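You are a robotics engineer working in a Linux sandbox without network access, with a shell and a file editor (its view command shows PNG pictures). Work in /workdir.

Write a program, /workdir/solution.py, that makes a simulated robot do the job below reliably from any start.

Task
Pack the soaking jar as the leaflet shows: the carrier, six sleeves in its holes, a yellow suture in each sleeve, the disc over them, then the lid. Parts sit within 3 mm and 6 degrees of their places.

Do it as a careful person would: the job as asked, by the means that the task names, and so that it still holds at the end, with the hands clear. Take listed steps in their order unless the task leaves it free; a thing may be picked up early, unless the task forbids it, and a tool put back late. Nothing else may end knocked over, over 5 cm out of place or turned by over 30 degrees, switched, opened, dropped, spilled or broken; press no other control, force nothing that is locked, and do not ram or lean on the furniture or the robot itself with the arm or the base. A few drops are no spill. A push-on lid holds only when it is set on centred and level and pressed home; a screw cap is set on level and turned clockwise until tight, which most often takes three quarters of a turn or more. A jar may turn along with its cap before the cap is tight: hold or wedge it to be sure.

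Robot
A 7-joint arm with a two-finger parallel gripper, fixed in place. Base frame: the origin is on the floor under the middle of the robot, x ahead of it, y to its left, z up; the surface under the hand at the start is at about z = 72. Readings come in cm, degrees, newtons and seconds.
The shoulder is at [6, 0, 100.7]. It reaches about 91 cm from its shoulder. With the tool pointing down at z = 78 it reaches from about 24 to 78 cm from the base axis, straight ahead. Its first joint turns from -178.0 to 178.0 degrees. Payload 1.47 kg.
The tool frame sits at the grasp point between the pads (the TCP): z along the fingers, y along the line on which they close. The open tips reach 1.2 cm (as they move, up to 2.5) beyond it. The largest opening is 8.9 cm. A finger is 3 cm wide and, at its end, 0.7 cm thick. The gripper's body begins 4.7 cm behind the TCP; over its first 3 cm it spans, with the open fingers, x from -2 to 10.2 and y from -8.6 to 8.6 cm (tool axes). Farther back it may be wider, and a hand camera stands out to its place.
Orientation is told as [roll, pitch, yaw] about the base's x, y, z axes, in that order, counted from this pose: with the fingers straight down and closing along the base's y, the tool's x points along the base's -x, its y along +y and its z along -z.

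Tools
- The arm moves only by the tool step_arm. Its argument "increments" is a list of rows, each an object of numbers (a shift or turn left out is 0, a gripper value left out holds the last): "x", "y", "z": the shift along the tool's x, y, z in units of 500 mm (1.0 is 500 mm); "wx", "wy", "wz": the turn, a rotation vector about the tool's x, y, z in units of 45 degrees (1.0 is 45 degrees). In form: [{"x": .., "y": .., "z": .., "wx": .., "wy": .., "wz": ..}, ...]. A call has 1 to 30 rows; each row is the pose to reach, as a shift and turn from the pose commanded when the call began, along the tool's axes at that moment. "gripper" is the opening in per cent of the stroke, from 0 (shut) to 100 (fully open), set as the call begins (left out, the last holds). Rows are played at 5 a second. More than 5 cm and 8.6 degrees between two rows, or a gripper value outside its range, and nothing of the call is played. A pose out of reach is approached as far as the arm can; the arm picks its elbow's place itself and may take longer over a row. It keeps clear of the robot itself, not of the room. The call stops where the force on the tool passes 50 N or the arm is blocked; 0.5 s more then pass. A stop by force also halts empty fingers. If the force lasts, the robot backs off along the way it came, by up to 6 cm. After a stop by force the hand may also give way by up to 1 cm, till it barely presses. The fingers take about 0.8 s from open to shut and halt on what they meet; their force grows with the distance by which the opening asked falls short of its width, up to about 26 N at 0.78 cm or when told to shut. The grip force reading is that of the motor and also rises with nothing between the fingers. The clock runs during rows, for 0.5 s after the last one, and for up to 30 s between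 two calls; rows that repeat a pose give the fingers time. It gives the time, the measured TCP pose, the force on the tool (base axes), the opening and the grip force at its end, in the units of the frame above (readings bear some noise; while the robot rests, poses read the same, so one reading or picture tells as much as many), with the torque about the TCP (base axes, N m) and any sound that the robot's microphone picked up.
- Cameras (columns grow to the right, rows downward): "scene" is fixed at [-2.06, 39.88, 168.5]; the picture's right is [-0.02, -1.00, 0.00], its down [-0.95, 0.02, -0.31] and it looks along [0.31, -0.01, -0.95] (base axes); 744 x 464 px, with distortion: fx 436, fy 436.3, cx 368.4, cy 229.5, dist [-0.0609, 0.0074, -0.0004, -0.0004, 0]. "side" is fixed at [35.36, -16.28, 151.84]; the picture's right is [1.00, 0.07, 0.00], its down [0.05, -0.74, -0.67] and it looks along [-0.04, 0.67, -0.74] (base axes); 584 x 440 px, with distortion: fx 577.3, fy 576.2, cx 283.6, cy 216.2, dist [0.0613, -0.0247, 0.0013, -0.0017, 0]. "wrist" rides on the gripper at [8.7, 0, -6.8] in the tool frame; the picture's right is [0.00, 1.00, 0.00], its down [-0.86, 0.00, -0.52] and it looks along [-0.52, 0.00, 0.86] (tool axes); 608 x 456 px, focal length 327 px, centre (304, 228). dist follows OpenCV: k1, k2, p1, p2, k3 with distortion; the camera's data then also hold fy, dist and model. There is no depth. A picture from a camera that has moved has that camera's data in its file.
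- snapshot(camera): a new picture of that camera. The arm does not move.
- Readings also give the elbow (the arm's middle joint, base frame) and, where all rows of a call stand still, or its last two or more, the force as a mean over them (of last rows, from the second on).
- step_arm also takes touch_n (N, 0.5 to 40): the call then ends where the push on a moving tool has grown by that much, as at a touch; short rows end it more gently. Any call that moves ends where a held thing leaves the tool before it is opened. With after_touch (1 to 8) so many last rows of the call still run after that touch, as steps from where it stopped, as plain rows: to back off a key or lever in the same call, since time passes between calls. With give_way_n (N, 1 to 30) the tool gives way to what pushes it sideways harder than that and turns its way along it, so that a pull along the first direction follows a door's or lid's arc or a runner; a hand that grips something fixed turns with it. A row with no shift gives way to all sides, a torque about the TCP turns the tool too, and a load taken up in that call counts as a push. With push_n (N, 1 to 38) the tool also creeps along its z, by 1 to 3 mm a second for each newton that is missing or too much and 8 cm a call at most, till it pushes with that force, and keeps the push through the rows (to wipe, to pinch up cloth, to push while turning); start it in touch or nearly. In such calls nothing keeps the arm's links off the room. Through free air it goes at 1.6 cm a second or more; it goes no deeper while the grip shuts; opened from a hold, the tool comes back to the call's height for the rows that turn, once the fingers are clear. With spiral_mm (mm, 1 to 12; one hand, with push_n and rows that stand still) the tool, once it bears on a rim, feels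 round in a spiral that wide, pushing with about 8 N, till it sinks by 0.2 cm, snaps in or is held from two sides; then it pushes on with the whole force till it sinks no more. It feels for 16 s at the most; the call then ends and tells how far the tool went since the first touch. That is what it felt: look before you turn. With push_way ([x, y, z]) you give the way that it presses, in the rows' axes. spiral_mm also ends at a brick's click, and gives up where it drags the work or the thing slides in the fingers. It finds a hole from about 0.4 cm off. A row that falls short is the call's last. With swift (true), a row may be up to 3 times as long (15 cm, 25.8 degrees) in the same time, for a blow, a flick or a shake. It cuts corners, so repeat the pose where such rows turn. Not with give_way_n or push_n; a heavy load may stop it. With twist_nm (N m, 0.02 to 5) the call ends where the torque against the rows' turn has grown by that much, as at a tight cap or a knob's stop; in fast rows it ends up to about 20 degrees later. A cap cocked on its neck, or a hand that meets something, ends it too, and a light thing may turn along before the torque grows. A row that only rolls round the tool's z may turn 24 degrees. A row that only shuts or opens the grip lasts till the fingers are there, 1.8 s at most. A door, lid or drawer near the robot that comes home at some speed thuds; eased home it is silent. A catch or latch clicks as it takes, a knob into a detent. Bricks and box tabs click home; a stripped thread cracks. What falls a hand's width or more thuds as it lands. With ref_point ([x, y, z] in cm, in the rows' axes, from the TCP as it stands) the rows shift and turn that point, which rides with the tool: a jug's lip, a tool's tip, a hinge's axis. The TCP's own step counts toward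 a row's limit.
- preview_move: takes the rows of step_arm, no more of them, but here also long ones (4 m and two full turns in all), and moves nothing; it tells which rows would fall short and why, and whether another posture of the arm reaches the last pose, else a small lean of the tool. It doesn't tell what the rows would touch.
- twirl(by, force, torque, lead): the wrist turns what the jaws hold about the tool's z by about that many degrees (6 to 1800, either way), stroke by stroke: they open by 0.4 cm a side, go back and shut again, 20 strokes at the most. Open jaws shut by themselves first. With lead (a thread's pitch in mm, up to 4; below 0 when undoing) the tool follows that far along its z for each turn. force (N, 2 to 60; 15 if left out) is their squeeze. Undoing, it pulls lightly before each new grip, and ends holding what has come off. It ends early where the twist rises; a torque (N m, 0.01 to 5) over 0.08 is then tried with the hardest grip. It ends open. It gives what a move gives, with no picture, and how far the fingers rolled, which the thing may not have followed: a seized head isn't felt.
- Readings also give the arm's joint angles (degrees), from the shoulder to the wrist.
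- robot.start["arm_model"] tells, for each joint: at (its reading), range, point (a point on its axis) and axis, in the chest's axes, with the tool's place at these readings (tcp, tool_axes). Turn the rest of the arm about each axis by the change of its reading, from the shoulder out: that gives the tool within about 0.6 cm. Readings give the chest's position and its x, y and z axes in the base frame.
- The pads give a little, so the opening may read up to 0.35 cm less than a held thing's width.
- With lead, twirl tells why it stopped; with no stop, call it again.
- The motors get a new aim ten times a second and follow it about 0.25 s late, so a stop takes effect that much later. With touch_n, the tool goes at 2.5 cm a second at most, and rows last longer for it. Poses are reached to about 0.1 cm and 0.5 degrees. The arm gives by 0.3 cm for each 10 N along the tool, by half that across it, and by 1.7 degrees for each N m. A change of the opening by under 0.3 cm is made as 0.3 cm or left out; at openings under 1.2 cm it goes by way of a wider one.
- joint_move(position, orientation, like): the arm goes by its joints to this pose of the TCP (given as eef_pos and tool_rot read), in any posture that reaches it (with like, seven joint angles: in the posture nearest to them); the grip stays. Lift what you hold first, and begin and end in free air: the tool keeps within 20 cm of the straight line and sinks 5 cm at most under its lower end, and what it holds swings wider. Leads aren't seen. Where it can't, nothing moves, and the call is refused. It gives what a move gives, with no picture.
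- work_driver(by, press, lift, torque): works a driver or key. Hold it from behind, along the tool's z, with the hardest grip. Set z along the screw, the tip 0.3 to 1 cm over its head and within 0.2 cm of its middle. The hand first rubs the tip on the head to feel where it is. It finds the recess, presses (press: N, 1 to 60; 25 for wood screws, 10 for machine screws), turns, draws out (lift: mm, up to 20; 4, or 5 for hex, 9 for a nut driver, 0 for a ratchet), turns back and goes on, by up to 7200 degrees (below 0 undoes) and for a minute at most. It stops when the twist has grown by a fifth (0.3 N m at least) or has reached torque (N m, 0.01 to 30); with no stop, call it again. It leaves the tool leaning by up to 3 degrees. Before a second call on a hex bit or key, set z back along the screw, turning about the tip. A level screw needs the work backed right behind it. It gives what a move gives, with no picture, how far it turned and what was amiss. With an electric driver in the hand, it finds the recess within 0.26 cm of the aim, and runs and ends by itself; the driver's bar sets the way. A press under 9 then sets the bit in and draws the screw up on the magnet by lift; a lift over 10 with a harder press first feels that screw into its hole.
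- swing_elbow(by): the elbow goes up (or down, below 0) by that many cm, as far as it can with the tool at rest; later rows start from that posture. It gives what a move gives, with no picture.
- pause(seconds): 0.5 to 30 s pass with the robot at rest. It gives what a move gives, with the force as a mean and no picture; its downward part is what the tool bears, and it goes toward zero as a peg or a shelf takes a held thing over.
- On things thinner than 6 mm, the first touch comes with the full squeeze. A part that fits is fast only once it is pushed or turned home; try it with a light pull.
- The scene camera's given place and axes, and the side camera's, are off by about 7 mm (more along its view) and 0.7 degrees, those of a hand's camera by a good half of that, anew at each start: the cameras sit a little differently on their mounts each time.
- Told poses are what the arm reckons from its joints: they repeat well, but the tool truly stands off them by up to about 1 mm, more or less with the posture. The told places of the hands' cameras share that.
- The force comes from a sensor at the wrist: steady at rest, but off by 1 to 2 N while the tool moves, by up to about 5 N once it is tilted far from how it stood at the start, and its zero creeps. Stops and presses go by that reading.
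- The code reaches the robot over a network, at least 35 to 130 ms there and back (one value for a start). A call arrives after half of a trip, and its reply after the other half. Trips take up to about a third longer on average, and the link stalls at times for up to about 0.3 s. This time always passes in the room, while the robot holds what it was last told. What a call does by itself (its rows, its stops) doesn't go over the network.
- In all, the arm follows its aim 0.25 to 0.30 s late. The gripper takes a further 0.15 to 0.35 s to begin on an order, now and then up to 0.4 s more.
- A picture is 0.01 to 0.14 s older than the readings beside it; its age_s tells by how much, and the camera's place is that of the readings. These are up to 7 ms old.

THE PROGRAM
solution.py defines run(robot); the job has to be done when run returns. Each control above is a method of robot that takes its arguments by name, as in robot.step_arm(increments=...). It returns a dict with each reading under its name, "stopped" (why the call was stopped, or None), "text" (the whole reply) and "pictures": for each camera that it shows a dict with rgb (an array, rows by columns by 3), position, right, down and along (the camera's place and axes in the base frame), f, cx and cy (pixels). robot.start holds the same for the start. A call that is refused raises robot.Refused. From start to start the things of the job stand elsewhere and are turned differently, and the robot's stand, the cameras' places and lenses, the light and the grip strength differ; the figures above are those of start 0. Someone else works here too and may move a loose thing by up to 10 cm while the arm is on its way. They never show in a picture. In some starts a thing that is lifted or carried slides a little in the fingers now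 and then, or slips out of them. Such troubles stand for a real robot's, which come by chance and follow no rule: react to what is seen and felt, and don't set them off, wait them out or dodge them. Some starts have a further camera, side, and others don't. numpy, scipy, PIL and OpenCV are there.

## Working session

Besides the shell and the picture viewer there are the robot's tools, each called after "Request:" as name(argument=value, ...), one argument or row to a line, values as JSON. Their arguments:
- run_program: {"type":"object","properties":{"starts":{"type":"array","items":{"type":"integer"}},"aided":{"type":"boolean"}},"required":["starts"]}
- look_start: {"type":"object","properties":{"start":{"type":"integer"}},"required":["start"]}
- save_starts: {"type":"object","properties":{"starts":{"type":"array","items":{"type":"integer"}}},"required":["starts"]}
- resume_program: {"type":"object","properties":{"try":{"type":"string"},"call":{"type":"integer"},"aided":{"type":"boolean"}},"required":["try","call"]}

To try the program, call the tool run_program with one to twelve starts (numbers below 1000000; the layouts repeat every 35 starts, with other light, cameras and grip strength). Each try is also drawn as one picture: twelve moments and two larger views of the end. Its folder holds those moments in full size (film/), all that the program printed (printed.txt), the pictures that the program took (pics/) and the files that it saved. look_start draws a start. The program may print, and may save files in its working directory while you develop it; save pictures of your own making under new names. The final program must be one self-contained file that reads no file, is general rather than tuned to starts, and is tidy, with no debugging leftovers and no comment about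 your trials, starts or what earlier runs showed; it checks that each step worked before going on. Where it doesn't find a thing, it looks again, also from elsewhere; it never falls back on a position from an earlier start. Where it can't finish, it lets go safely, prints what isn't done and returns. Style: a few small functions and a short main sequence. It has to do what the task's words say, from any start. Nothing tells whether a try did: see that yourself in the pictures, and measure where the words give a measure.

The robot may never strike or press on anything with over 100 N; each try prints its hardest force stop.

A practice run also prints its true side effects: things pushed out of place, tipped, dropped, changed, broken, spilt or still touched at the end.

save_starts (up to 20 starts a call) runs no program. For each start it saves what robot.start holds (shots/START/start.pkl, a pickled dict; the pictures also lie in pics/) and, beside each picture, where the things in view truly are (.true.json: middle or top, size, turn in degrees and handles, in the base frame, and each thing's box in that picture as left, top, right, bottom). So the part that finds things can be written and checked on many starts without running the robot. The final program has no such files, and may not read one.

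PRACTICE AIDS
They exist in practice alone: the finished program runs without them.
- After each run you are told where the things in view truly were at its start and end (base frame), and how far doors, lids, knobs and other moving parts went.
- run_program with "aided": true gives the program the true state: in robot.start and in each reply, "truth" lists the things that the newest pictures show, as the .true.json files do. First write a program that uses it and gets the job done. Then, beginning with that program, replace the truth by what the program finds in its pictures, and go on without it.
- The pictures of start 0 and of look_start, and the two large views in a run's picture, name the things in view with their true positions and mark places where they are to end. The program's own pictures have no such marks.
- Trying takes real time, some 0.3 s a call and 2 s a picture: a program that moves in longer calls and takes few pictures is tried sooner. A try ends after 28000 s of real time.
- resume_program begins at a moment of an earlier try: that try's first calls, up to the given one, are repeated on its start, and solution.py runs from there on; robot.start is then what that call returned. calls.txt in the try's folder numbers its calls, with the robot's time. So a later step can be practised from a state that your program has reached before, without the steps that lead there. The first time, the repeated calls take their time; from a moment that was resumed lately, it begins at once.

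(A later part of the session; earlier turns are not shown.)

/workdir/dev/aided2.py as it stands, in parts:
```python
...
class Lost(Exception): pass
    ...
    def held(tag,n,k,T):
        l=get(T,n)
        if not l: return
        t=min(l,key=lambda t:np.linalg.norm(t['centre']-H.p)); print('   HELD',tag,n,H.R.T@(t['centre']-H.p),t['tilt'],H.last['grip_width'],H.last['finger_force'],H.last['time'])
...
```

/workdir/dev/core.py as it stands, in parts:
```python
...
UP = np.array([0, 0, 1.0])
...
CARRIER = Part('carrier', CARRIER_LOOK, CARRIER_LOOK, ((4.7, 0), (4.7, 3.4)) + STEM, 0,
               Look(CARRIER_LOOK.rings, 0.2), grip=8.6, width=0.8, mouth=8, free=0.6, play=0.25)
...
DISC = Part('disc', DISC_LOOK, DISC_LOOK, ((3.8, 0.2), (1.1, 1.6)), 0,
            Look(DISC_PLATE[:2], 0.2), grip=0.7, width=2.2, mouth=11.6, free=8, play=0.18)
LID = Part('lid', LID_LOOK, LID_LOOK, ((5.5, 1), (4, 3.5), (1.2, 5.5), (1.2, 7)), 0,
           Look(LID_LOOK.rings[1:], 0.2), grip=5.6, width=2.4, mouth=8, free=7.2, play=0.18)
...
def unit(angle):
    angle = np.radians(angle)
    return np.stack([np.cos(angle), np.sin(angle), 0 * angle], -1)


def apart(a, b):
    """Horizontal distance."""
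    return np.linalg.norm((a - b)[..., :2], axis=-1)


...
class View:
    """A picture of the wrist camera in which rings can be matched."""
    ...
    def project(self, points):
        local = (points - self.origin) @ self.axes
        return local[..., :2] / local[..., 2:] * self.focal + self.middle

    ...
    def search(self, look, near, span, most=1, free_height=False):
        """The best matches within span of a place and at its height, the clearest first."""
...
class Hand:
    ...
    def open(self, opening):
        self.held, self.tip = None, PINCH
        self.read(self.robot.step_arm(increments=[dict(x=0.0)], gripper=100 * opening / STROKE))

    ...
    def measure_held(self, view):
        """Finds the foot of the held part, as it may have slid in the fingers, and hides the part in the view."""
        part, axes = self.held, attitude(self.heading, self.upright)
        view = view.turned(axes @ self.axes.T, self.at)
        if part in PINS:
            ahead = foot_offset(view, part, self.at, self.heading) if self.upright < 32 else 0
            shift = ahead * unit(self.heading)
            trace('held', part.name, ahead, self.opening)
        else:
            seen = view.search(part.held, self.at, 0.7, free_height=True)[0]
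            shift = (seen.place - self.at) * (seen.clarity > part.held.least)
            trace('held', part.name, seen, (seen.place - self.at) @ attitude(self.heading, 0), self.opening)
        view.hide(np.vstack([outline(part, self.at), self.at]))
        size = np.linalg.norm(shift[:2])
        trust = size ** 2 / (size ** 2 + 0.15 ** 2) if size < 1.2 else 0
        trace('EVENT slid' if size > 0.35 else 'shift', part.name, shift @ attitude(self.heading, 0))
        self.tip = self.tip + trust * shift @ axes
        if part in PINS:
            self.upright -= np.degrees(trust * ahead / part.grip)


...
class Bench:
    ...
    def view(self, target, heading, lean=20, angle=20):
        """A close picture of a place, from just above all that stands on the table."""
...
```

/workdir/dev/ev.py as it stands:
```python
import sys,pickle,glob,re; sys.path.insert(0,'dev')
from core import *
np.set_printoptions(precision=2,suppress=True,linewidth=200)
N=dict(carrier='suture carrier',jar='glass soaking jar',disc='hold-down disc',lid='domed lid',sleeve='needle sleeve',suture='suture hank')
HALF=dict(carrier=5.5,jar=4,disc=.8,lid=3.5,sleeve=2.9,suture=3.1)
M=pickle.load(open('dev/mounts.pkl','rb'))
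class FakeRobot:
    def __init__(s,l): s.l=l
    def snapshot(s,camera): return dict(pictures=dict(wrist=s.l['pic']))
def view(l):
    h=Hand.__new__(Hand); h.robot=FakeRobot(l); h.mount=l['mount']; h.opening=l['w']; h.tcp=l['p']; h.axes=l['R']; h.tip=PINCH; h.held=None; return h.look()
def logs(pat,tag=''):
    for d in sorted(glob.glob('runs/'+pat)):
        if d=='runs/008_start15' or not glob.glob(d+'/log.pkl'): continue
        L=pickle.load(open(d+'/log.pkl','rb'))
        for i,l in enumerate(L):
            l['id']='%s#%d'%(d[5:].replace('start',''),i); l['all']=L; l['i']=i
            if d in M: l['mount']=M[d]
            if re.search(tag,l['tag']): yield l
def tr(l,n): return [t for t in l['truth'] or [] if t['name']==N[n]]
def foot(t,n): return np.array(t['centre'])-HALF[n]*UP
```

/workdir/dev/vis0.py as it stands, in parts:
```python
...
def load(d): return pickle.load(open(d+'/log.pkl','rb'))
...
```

```bash
cd /workdir && grep -h "held lid\|held disc\|held carrier" runs/034*/out.txt runs/028*/out.txt | cut -c1-200 | sort -k3,3 | head -120; cat dev/harness.py
```

```text
 557.8 #54 c284 held disc <0.31 [19.15 63.94 84.72] 49.3> [ 0.07 -0.03 -0.08] 2.16
 584.7 #54 c284 held disc <0.23 [39.55 50.65 84.77] 40.8> [0.03 0.03 0.04] 2.19
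 598.2 #54 c288 held disc <0.29 [39.65 45.13 84.79] 30.7> [-0.02  0.11 -0.03] 2.19
 569.1 #54 c289 held disc <0.20 [25.57 56.69 84.69] 43.1> [-0.02  0.12  0.03] 2.21
 569.9 #54 c290 held disc <0.24 [18.91 63.55 84.73] 49.0> [0.   0.03 0.04] 2.17
 570.7 #54 c292 held disc <0.33 [34.76 52.71 84.4 ] 13.5> [0.03 0.06 0.48] 2.15
 575.3 #54 c292 held disc <0.32 [21.49 55.58 84.79] -0.1> [ 0.04 -0.06  0.05] 2.16
 575.6 #54 c292 held disc <0.32 [40.66 57.85 84.53] 5.8> [-0.06 -0.03  0.18] 2.20
 610.7 #54 c294 held disc <0.37 [36.82 46.49 84.76] 22.5> [-0.04 -0.14  0.1 ] 2.16
 643.7 #55 c294 held disc <0.33 [34.75 39.85 84.77] 44.7> [ 0.06 -0.01 -0.05] 2.16
 634.2 #55 c295 held disc <0.30 [37.56 46.53 84.73] 36.2> [-0.08  0.04  0.03] 2.21
 607.7 #54 c296 held disc <0.22 [28.41 48.82 84.68] 35.4> [ 0.05  0.07 -0.  ] 2.21
 592.5 #54 c299 held disc <0.21 [26.47 54.91 84.84] 15.7> [-0.03 -0.04 -0.04] 2.15
 581.1 #55 c300 held disc <0.18 [38.11 47.23 84.83] 19.7> [-0.06  0.14  0.05] 2.18
 592.3 #58 c303 held lid <0.28 [18.87 62.98 84.78] 0.2> [-0.01 -0.05  0.05] 2.40
 619.1 #58 c303 held lid <0.34 [39.37 50.49 84.75] 0.8> [-0.01  0.05  0.05] 2.40
 604.7 #54 c304 held disc <0.07 [34.77 49.69 85.17] 40.7> [-0.32 -0.43 -0.39] 2.20
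 636.9 #55 c304 held disc <0.27 [33.82 46.23 84.72] 39.8> [-0.1   0.08  0.07] 2.20
 653.4 #54 c304 held disc <0.30 [26.75 48.63 84.74] 11.6> [-0.03  0.02  0.  ] 2.21
 646.6 #54 c305 held disc <0.26 [31.38 44.04 84.82] 16.6> [ 0.01 -0.03 -0.05] 2.20
 610.7 #59 c307 held disc <0.18 [38.32 52.68 84.75] 25.0> [0.01 0.   0.04] 2.16
 610.0 #59 c310 held disc <0.31 [43.96 53.82 84.81] 10.7> [-0.    0.1   0.05] 2.16
 607.7 #58 c311 held lid <0.28 [39.79 56.45 84.67] 0.4> [0.13 0.01 0.18] 2.36
 662.7 #54 c313 held disc <0.33 [38.32 40.05 84.8 ] 19.8> [ 0.01 -0.09 -0.03] 2.20
 619.7 #58 c314 held disc <0.19 [31.38 51.75 84.86] 52.6> [ 0.03  0.06 -0.07] 2.16
 649.8 #61 c319 held disc <0.32 [29.07 59.53 84.7 ] 42.0> [0.04 0.07 0.08] 2.16
 622.9 #59 c323 held lid <0.28 [18.77 62.84 84.82] 0.3> [-0.1  -0.01 -0.09] 2.39
 620.0 #59 c324 held lid <0.31 [34.56 52.71 84.69] 0.7> [0.03 0.06 0.07] 2.41
 622.8 #59 c324 held lid <0.43 [25.18 55.59 84.78] 0.5> [0.02 0.04 0.03] 2.35
 639.7 #58 c325 held lid <0.37 [34.58 48.91 84.77] 0.3> [ 0.   -0.08  0.13] 2.36
 632.5 #59 c328 held lid <0.30 [17.95 56.38 84.91] 0.7> [ 0.   -0.07  0.02] 2.37
 700.4 #60 c328 held lid <0.42 [30.36 40.45 84.59] 1.0> [0.08 0.01 0.22] 2.40
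 659.6 #59 c329 held lid <0.40 [28.11 48.17 84.73] 0.5> [-0.02 -0.   -0.07] 2.41
 631.9 #60 c334 held lid <0.32 [37.72 46.7  84.63] 0.4> [0.02 0.12 0.21] 2.38
 690.1 #60 c337 held lid <0.29 [33.22 45.39 84.67] 0.2> [-0.06  0.06  0.09] 2.36
 697.3 #59 c337 held lid <0.39 [27.82 44.03 84.83] 0.1> [-0.02 -0.03  0.03] 2.39
 662.9 #62 c339 held lid <0.37 [31.05 51.22 84.74] 0.5> [-0.    0.01  0.06] 2.36
 706.9 #59 c339 held lid <0.20 [26.17 48.95 84.87] 1.9> [ 0.58 -0.47 -0.21] 2.39
 661.3 #64 c341 held lid <0.31 [38.04 52.19 84.68] 0.2> [ 0.11 -0.05  0.16] 2.36
 683.8 #64 c341 held lid <0.36 [39.19 44.33 84.73] 0.2> [0.05 0.02 0.03] 2.40
 689.7 #63 c342 held lid <0.34 [29.95 50.74 84.46] 0.6> [-0.06 -0.13  0.18] 2.37
 661.9 #64 c343 held lid <0.26 [43.13 52.79 84.42] 0.3> [0.05 0.04 0.33] 2.35
 660.3 #60 c345 held lid <0.40 [26.3  54.3  84.68] 0.2> [ 0.05 -0.06  0.04] 2.35
 718.3 #61 c351 held lid <0.36 [36.97 45.73 84.74] 0.3> [-0.01  0.07  0.19] 2.41
 737.4 #60 c361 held lid <0.20 [26.31 48.79 84.85] 0.3> [ 0.    0.05 -0.06] 2.39
 733.4 #60 c363 held lid <0.33 [35.42 40.36 84.82] 1.3> [-0.   -0.1   0.03] 2.37
 725.0 #67 c369 held lid <0.20 [28.51 58.65 84.75] 0.4> [-0.19  0.05 -0.01] 2.36
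 763.6 #77 c374 held disc <0.22 [29.45 48.71 84.56] 19.7> [-0.08 -0.11  0.19] 2.16
 770.3 #61 c385 held lid <0.32 [26.56 48.04 84.55] 0.9> [-0.52  0.55  0.23] 2.39
  89.2 #15 c40 held carrier <0.54 [37.89 52.07 81.59] 27.7> [ 0.01 -0.06 -0.1 ] 0.80
  90.4 #15 c40 held carrier <0.49 [39.92 56.34 81.6 ] 46.3> [ 0.06 -0.02 -0.07] 0.76
  92.0 #15 c40 held carrier <0.41 [28.07 48.08 81.59] 58.0> [-0.05  0.02 -0.14] 0.82
  92.2 #15 c40 held carrier <0.49 [18.05 56.24 81.62] 17.7> [ 0.05 -0.03 -0.1 ] 0.81
  92.4 #15 c40 held carrier <0.50 [39.16 44.68 81.54] 24.9> [ 0.18  0.1  -0.08] 0.81
 814.9 #82 c408 held lid <0.38 [29.09 47.76 84.49] 0.1> [ 0.06 -0.1   0.27] 2.35
  90.6 #15 c41 held carrier <0.50 [36.97 46.07 81.51] 40.8> [0.09 0.08 0.  ] 0.76
  89.4 #15 c42 held carrier <0.50 [31.32 43.37 81.53] 13.6> [ 0.08  0.04 -0.05] 0.80
  93.2 #15 c42 held carrier <0.43 [18.65 62.93 81.57] 43.9> [-0.07 -0.04 -0.05] 0.80
  93.8 #15 c42 held carrier <0.49 [37.8  39.01 81.48] 9.7> [ 0.14 -0.04 -0.06] 0.80
  94.1 #15 c42 held carrier <0.38 [37.46 46.93 81.48] 15.9> [ 0.13  0.09 -0.03] 0.82
  97.0 #15 c42 held carrier <0.38 [28.69 58.85 81.54] 37.0> [ 0.09 -0.   -0.05] 0.80
  97.5 #15 c42 held carrier <0.50 [25.17 56.07 81.55] 25.9> [ 0.14  0.06 -0.07] 0.76
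  98.5 #15 c42 held carrier <0.49 [34.84 49.07 81.55] 21.8> [ 0.06 -0.04 -0.06] 0.80
  99.5 #15 c42 held carrier <0.50 [29.25 47.94 81.57] 0.8> [ 0.06 -0.09 -0.04] 0.81
 102.4 #15 c42 held carrier <0.44 [26.39 48.35 81.68] 30.5> [ 0.06  0.06 -0.14] 0.81
  95.0 #15 c43 held carrier <0.55 [19.01 63.2  81.67] 49.0> [ 0.03 -0.01 -0.07] 0.80
  96.6 #15 c43 held carrier <0.50 [26.34 54.29 81.5 ] 2.0> [-0.04 -0.05 -0.04] 0.80
 100.3 #15 c43 held carrier <0.33 [39.5  50.62 81.46] 32.2> [ 0.05  0.08 -0.01] 0.81
 102.8 #15 c43 held carrier <0.51 [34.6  38.98 81.52] 31.4> [ 0.01  0.04 -0.05] 0.80
  98.5 #15 c44 held carrier <0.49 [34.71 52.87 81.55] 58.5> [ 0.09  0.09 -0.06] 0.79
 102.7 #15 c45 held carrier <0.35 [30.06 50.89 81.42] 37.0> [-0.08 -0.12 -0.02] 0.81
 104.4 #15 c46 held carrier <0.49 [33.09 45.58 81.53] 36.4> [ 0.05  0.07 -0.1 ] 0.80
 116.2 #20 c52 held carrier <0.43 [43.63 53.54 81.49] 14.2> [-0.01  0.12  0.  ] 0.79
 109.3 #17 c55 held carrier <0.51 [31.08 51.19 81.5 ] 48.3> [-0.01  0.05 -0.02] 0.76


# ---- DEV HARNESS (logs only)
import pickle as _pk, sys as _sys, time as _time, traceback as _tb
np.set_printoptions(precision=2, suppress=True, linewidth=200)
_LOG, _ST = [], {}
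_N = dict(carrier='suture carrier', jar='glass soaking jar', disc='hold-down disc', lid='domed lid', sleeve='needle sleeve', suture='suture hank')
def _f(a):
    if isinstance(a, Sighting): return '<%.2f %s %.1f>' % (a.clarity, a.place, a.yaw)
    if isinstance(a, (float, np.floating)): return '%.2f' % a
    return str(a)[:150]
def trace(*a):
    line = '%6.1f #%d c%d ' % (_ST.get('t', 0), len(_LOG) - 1, _ST.get('n', 0)) + ' '.join(map(_f, a))
    if _LOG: _LOG[-1]['notes'].append(a); _LOG[-1]['tag'] += ' ' + ' '.join(x for x in a[:2] if isinstance(x, str))
    _ST['out'].write(line + '\n')
    if str(a[0]).startswith('EVENT') and not any(w in a[0] for w in ('straighten', 'blocked', 'centre')) and not (a[0] == 'EVENT travel' and a[1]): print(line)
class _Robot:
    def __init__(s, r): s.r = r; s.start = r.start; s.Refused = r.Refused
    def __getattr__(s, n):
        def call(**k):
            try: rep = getattr(s.r, n)(**k)
            except s.Refused as e: trace('refused', n, str(e)[:150], str(e)[150:300], k.get('position')); raise
            _ST['n'] = _ST.get('n', 0) + 1; _ST['t'] = rep.get('time', _ST.get('t', 0)); _ST['rep'] = rep
            if 'joint angles' in rep: _ST['j'].write('c%d %s %s %s %s %s\n' % (_ST['n'], n, rep['joint angles'], rep['elbow'], rep['eef_pos'], rep['ft_force']))
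            if n == 'snapshot':
                h = _ST['hand']
                _LOG.append(dict(tag='', notes=[], pic=dict(rep['pictures'][k['camera']]), truth=rep.get('truth'), p=h.tcp, R=h.axes, w=h.opening, h=h.heading, t=h.lean, tip=h.tip, mount=h.mount, time=_ST['t']))
            elif rep.get('stopped') and 'as much as was asked' not in rep['stopped']: trace('EVENT stop', rep['stopped'][:70], rep['eef_pos'], rep['ft_force'])
            if n != 'snapshot' and 'sound' in rep['text']: trace('EVENT', [l for l in rep['text'].split('\n') if 'sound' in l])
            return rep
        return call
_init, _run = Hand.__init__, run
def _hi(s, r): _ST['hand'] = s; _init(s, r)
Hand.__init__ = _hi
def run(robot):
    _LOG.clear(); _ST.clear(); _ST['out'] = open('out.txt', 'w', buffering=1); _ST['j'] = open('joints.txt', 'w', buffering=1); t0 = _time.time()
    try: _run(_Robot(robot))
    except Exception: print(_tb.format_exc()[-900:])
    finally:
        for l in _LOG: l['notes'] = [tuple(tuple(x) if isinstance(x, tuple) else x for x in a) for a in l['notes']]
        _pk.dump(_LOG, open('log.pkl', 'wb')); print('real %.0f s, %d pictures' % (_time.time() - t0, len(_LOG)))
```

```bash
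cd /workdir && cat > dev/lidv.py <<'EOF'
from ev import *
L=pickle.load(open('runs/034_start73/log.pkl','rb'))
ims=[]
for i in (59,60):
    l=L[i]; im=l['pic']['rgb'].copy()
    im=cv2.resize(im,None,fx=1.5,fy=1.5,interpolation=cv2.INTER_CUBIC)
    v=View(l['pic'],l['mount']); t=tr(l,'lid')
    if t:
        f=foot(t[0],'lid'); print(f,l['p']+l['R']@l['tip'])
        for r in LID.held.rings:
            p=v.project(f+r.height*UP+r.radius*unit(np.arange(0,360,10)))
            for q in p: cv2.circle(im,tuple(int(x*1.5) for x in q),1,(255,0,0),-1)
    ims.append(im)
cv2.imwrite('dev/lid73.png',np.hstack(ims)[:,:,::-1])
EOF
python3 dev/lidv.py
```

```text
[26.4 48.3 84.6] [26.37 48.23 84.66]
[26.5 48.1 84.6] [26.26 48.81 84.78]
```

View /workdir/dev/lid73.png

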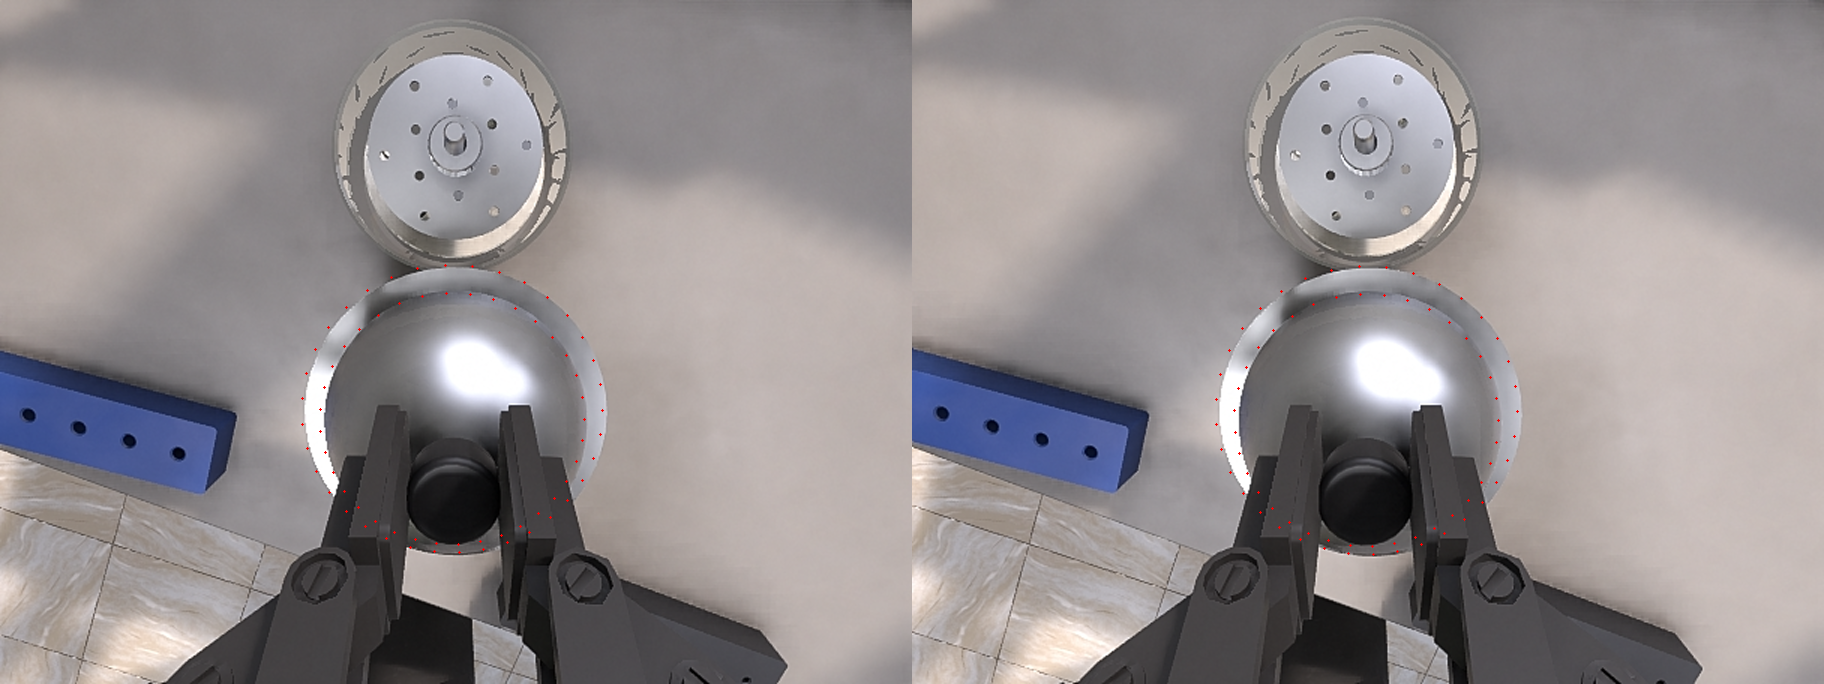

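```bash
cd /workdir && cat > dev/heldall.py <<'EOF'
from ev import *
import core
core.trace=lambda *a:None
res={}
for pat in ('02[0-9]*','03[0-9]*'):
  for l in logs(pat,'held (lid|disc|carrier)'):
    n=re.search('held (lid|disc|carrier)',l['tag']).group(1); part=dict(lid=LID,disc=DISC,carrier=CARRIER)[n]
    t=tr(l,n)
    if not t: continue
    f=foot(t[0],n); at=l['p']+l['R']@l['tip']; v=view(l)
    out=[]
    for most in (1,3,5):
        s=v.search(part.held,at,0.7,most,free_height=True)[0]
        out.append((s.clarity,apart(s.place,f)))
    res.setdefault(n,[]).append(np.r_[apart(at,f),np.ravel(out)])
    if max(o[1] for o in out)>0.3 or apart(at,f)>0.3: print(l['id'],n,res[n][-1])
for n in res:
    a=np.array(res[n]); print(n,len(a),'median',np.median(a,0),'max',a.max(0),'min',a.min(0))
EOF
time python3 dev/heldall.py
```

```text
022_18#60 lid [0.15 0.24 0.4  0.28 0.2  0.28 0.2 ]
028_46#54 disc [0.1  0.09 0.61 0.11 0.5  0.17 0.15]
034_73#60 lid [0.75 0.2  0.71 0.3  0.1  0.3  0.1 ]
034_73#61 lid [0.68 0.32 0.08 0.32 0.08 0.32 0.08]
carrier 67 median [0.08 0.47 0.1  0.47 0.1  0.47 0.1 ] max [0.18 0.54 0.27 0.55 0.27 0.55 0.26] min [0.   0.32 0.02 0.33 0.02 0.33 0.02]
disc 43 median [0.09 0.26 0.1  0.26 0.1  0.26 0.1 ] max [0.26 0.43 0.61 0.43 0.5  0.43 0.27] min [0.03 0.09 0.03 0.11 0.03 0.17 0.03]
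lid 48 median [0.08 0.32 0.1  0.33 0.1  0.33 0.1 ] max [0.75 0.43 0.71 0.43 0.26 0.43 0.26] min [0.01 0.2  0.   0.2  0.01 0.2  0.01]
real	1m42.850s
user	1m38.640s
sys	0m3.152s
```

```bash
cd /workdir && cp dev/core.py dev/core_v7.py && sed -i 's/seen = view.search(part.held, self.at, 0.7, free_height=True)\[0\]/seen = view.search(part.held, self.at, 0.7, 5, free_height=True)[0]/' dev/core.py && diff dev/core.py dev/core_v7.py; cat dev/final.sh; sh dev/final.sh; wc -l solution.py; grep -n "trace\|_ST\|truth\|open(" solution.py; awk 'length>120' solution.py; python3 -m pyflakes solution.py 2>/dev/null; cp solution.py dev/final_v2.py
```

```text
439c439
<             seen = view.search(part.held, self.at, 0.7, 5, free_height=True)[0]
---
>             seen = view.search(part.held, self.at, 0.7, free_height=True)[0]
cd /workdir && grep -v '^ *trace(' dev/core.py > solution.py && python3 -c "import solution" && ! grep -n 'trace\|_ST' solution.py
827 solution.py
394:    def open(self, opening):
400:        self.open(0)
402:            self.open(part.width + 1.2)
608:        hand.open(part.width + 1.2)
653:                hand.open(max(1.25, part.width + 0.6))
693:        hand.open(0)
714:            hand.open(opening)
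739:        hand.open(part.width + 0.85)
747:            hand.open(opening)
779:                hand.open(CARRIER.width + 1.2)
810:                hand.open(hand.held.width + 1.2)
```

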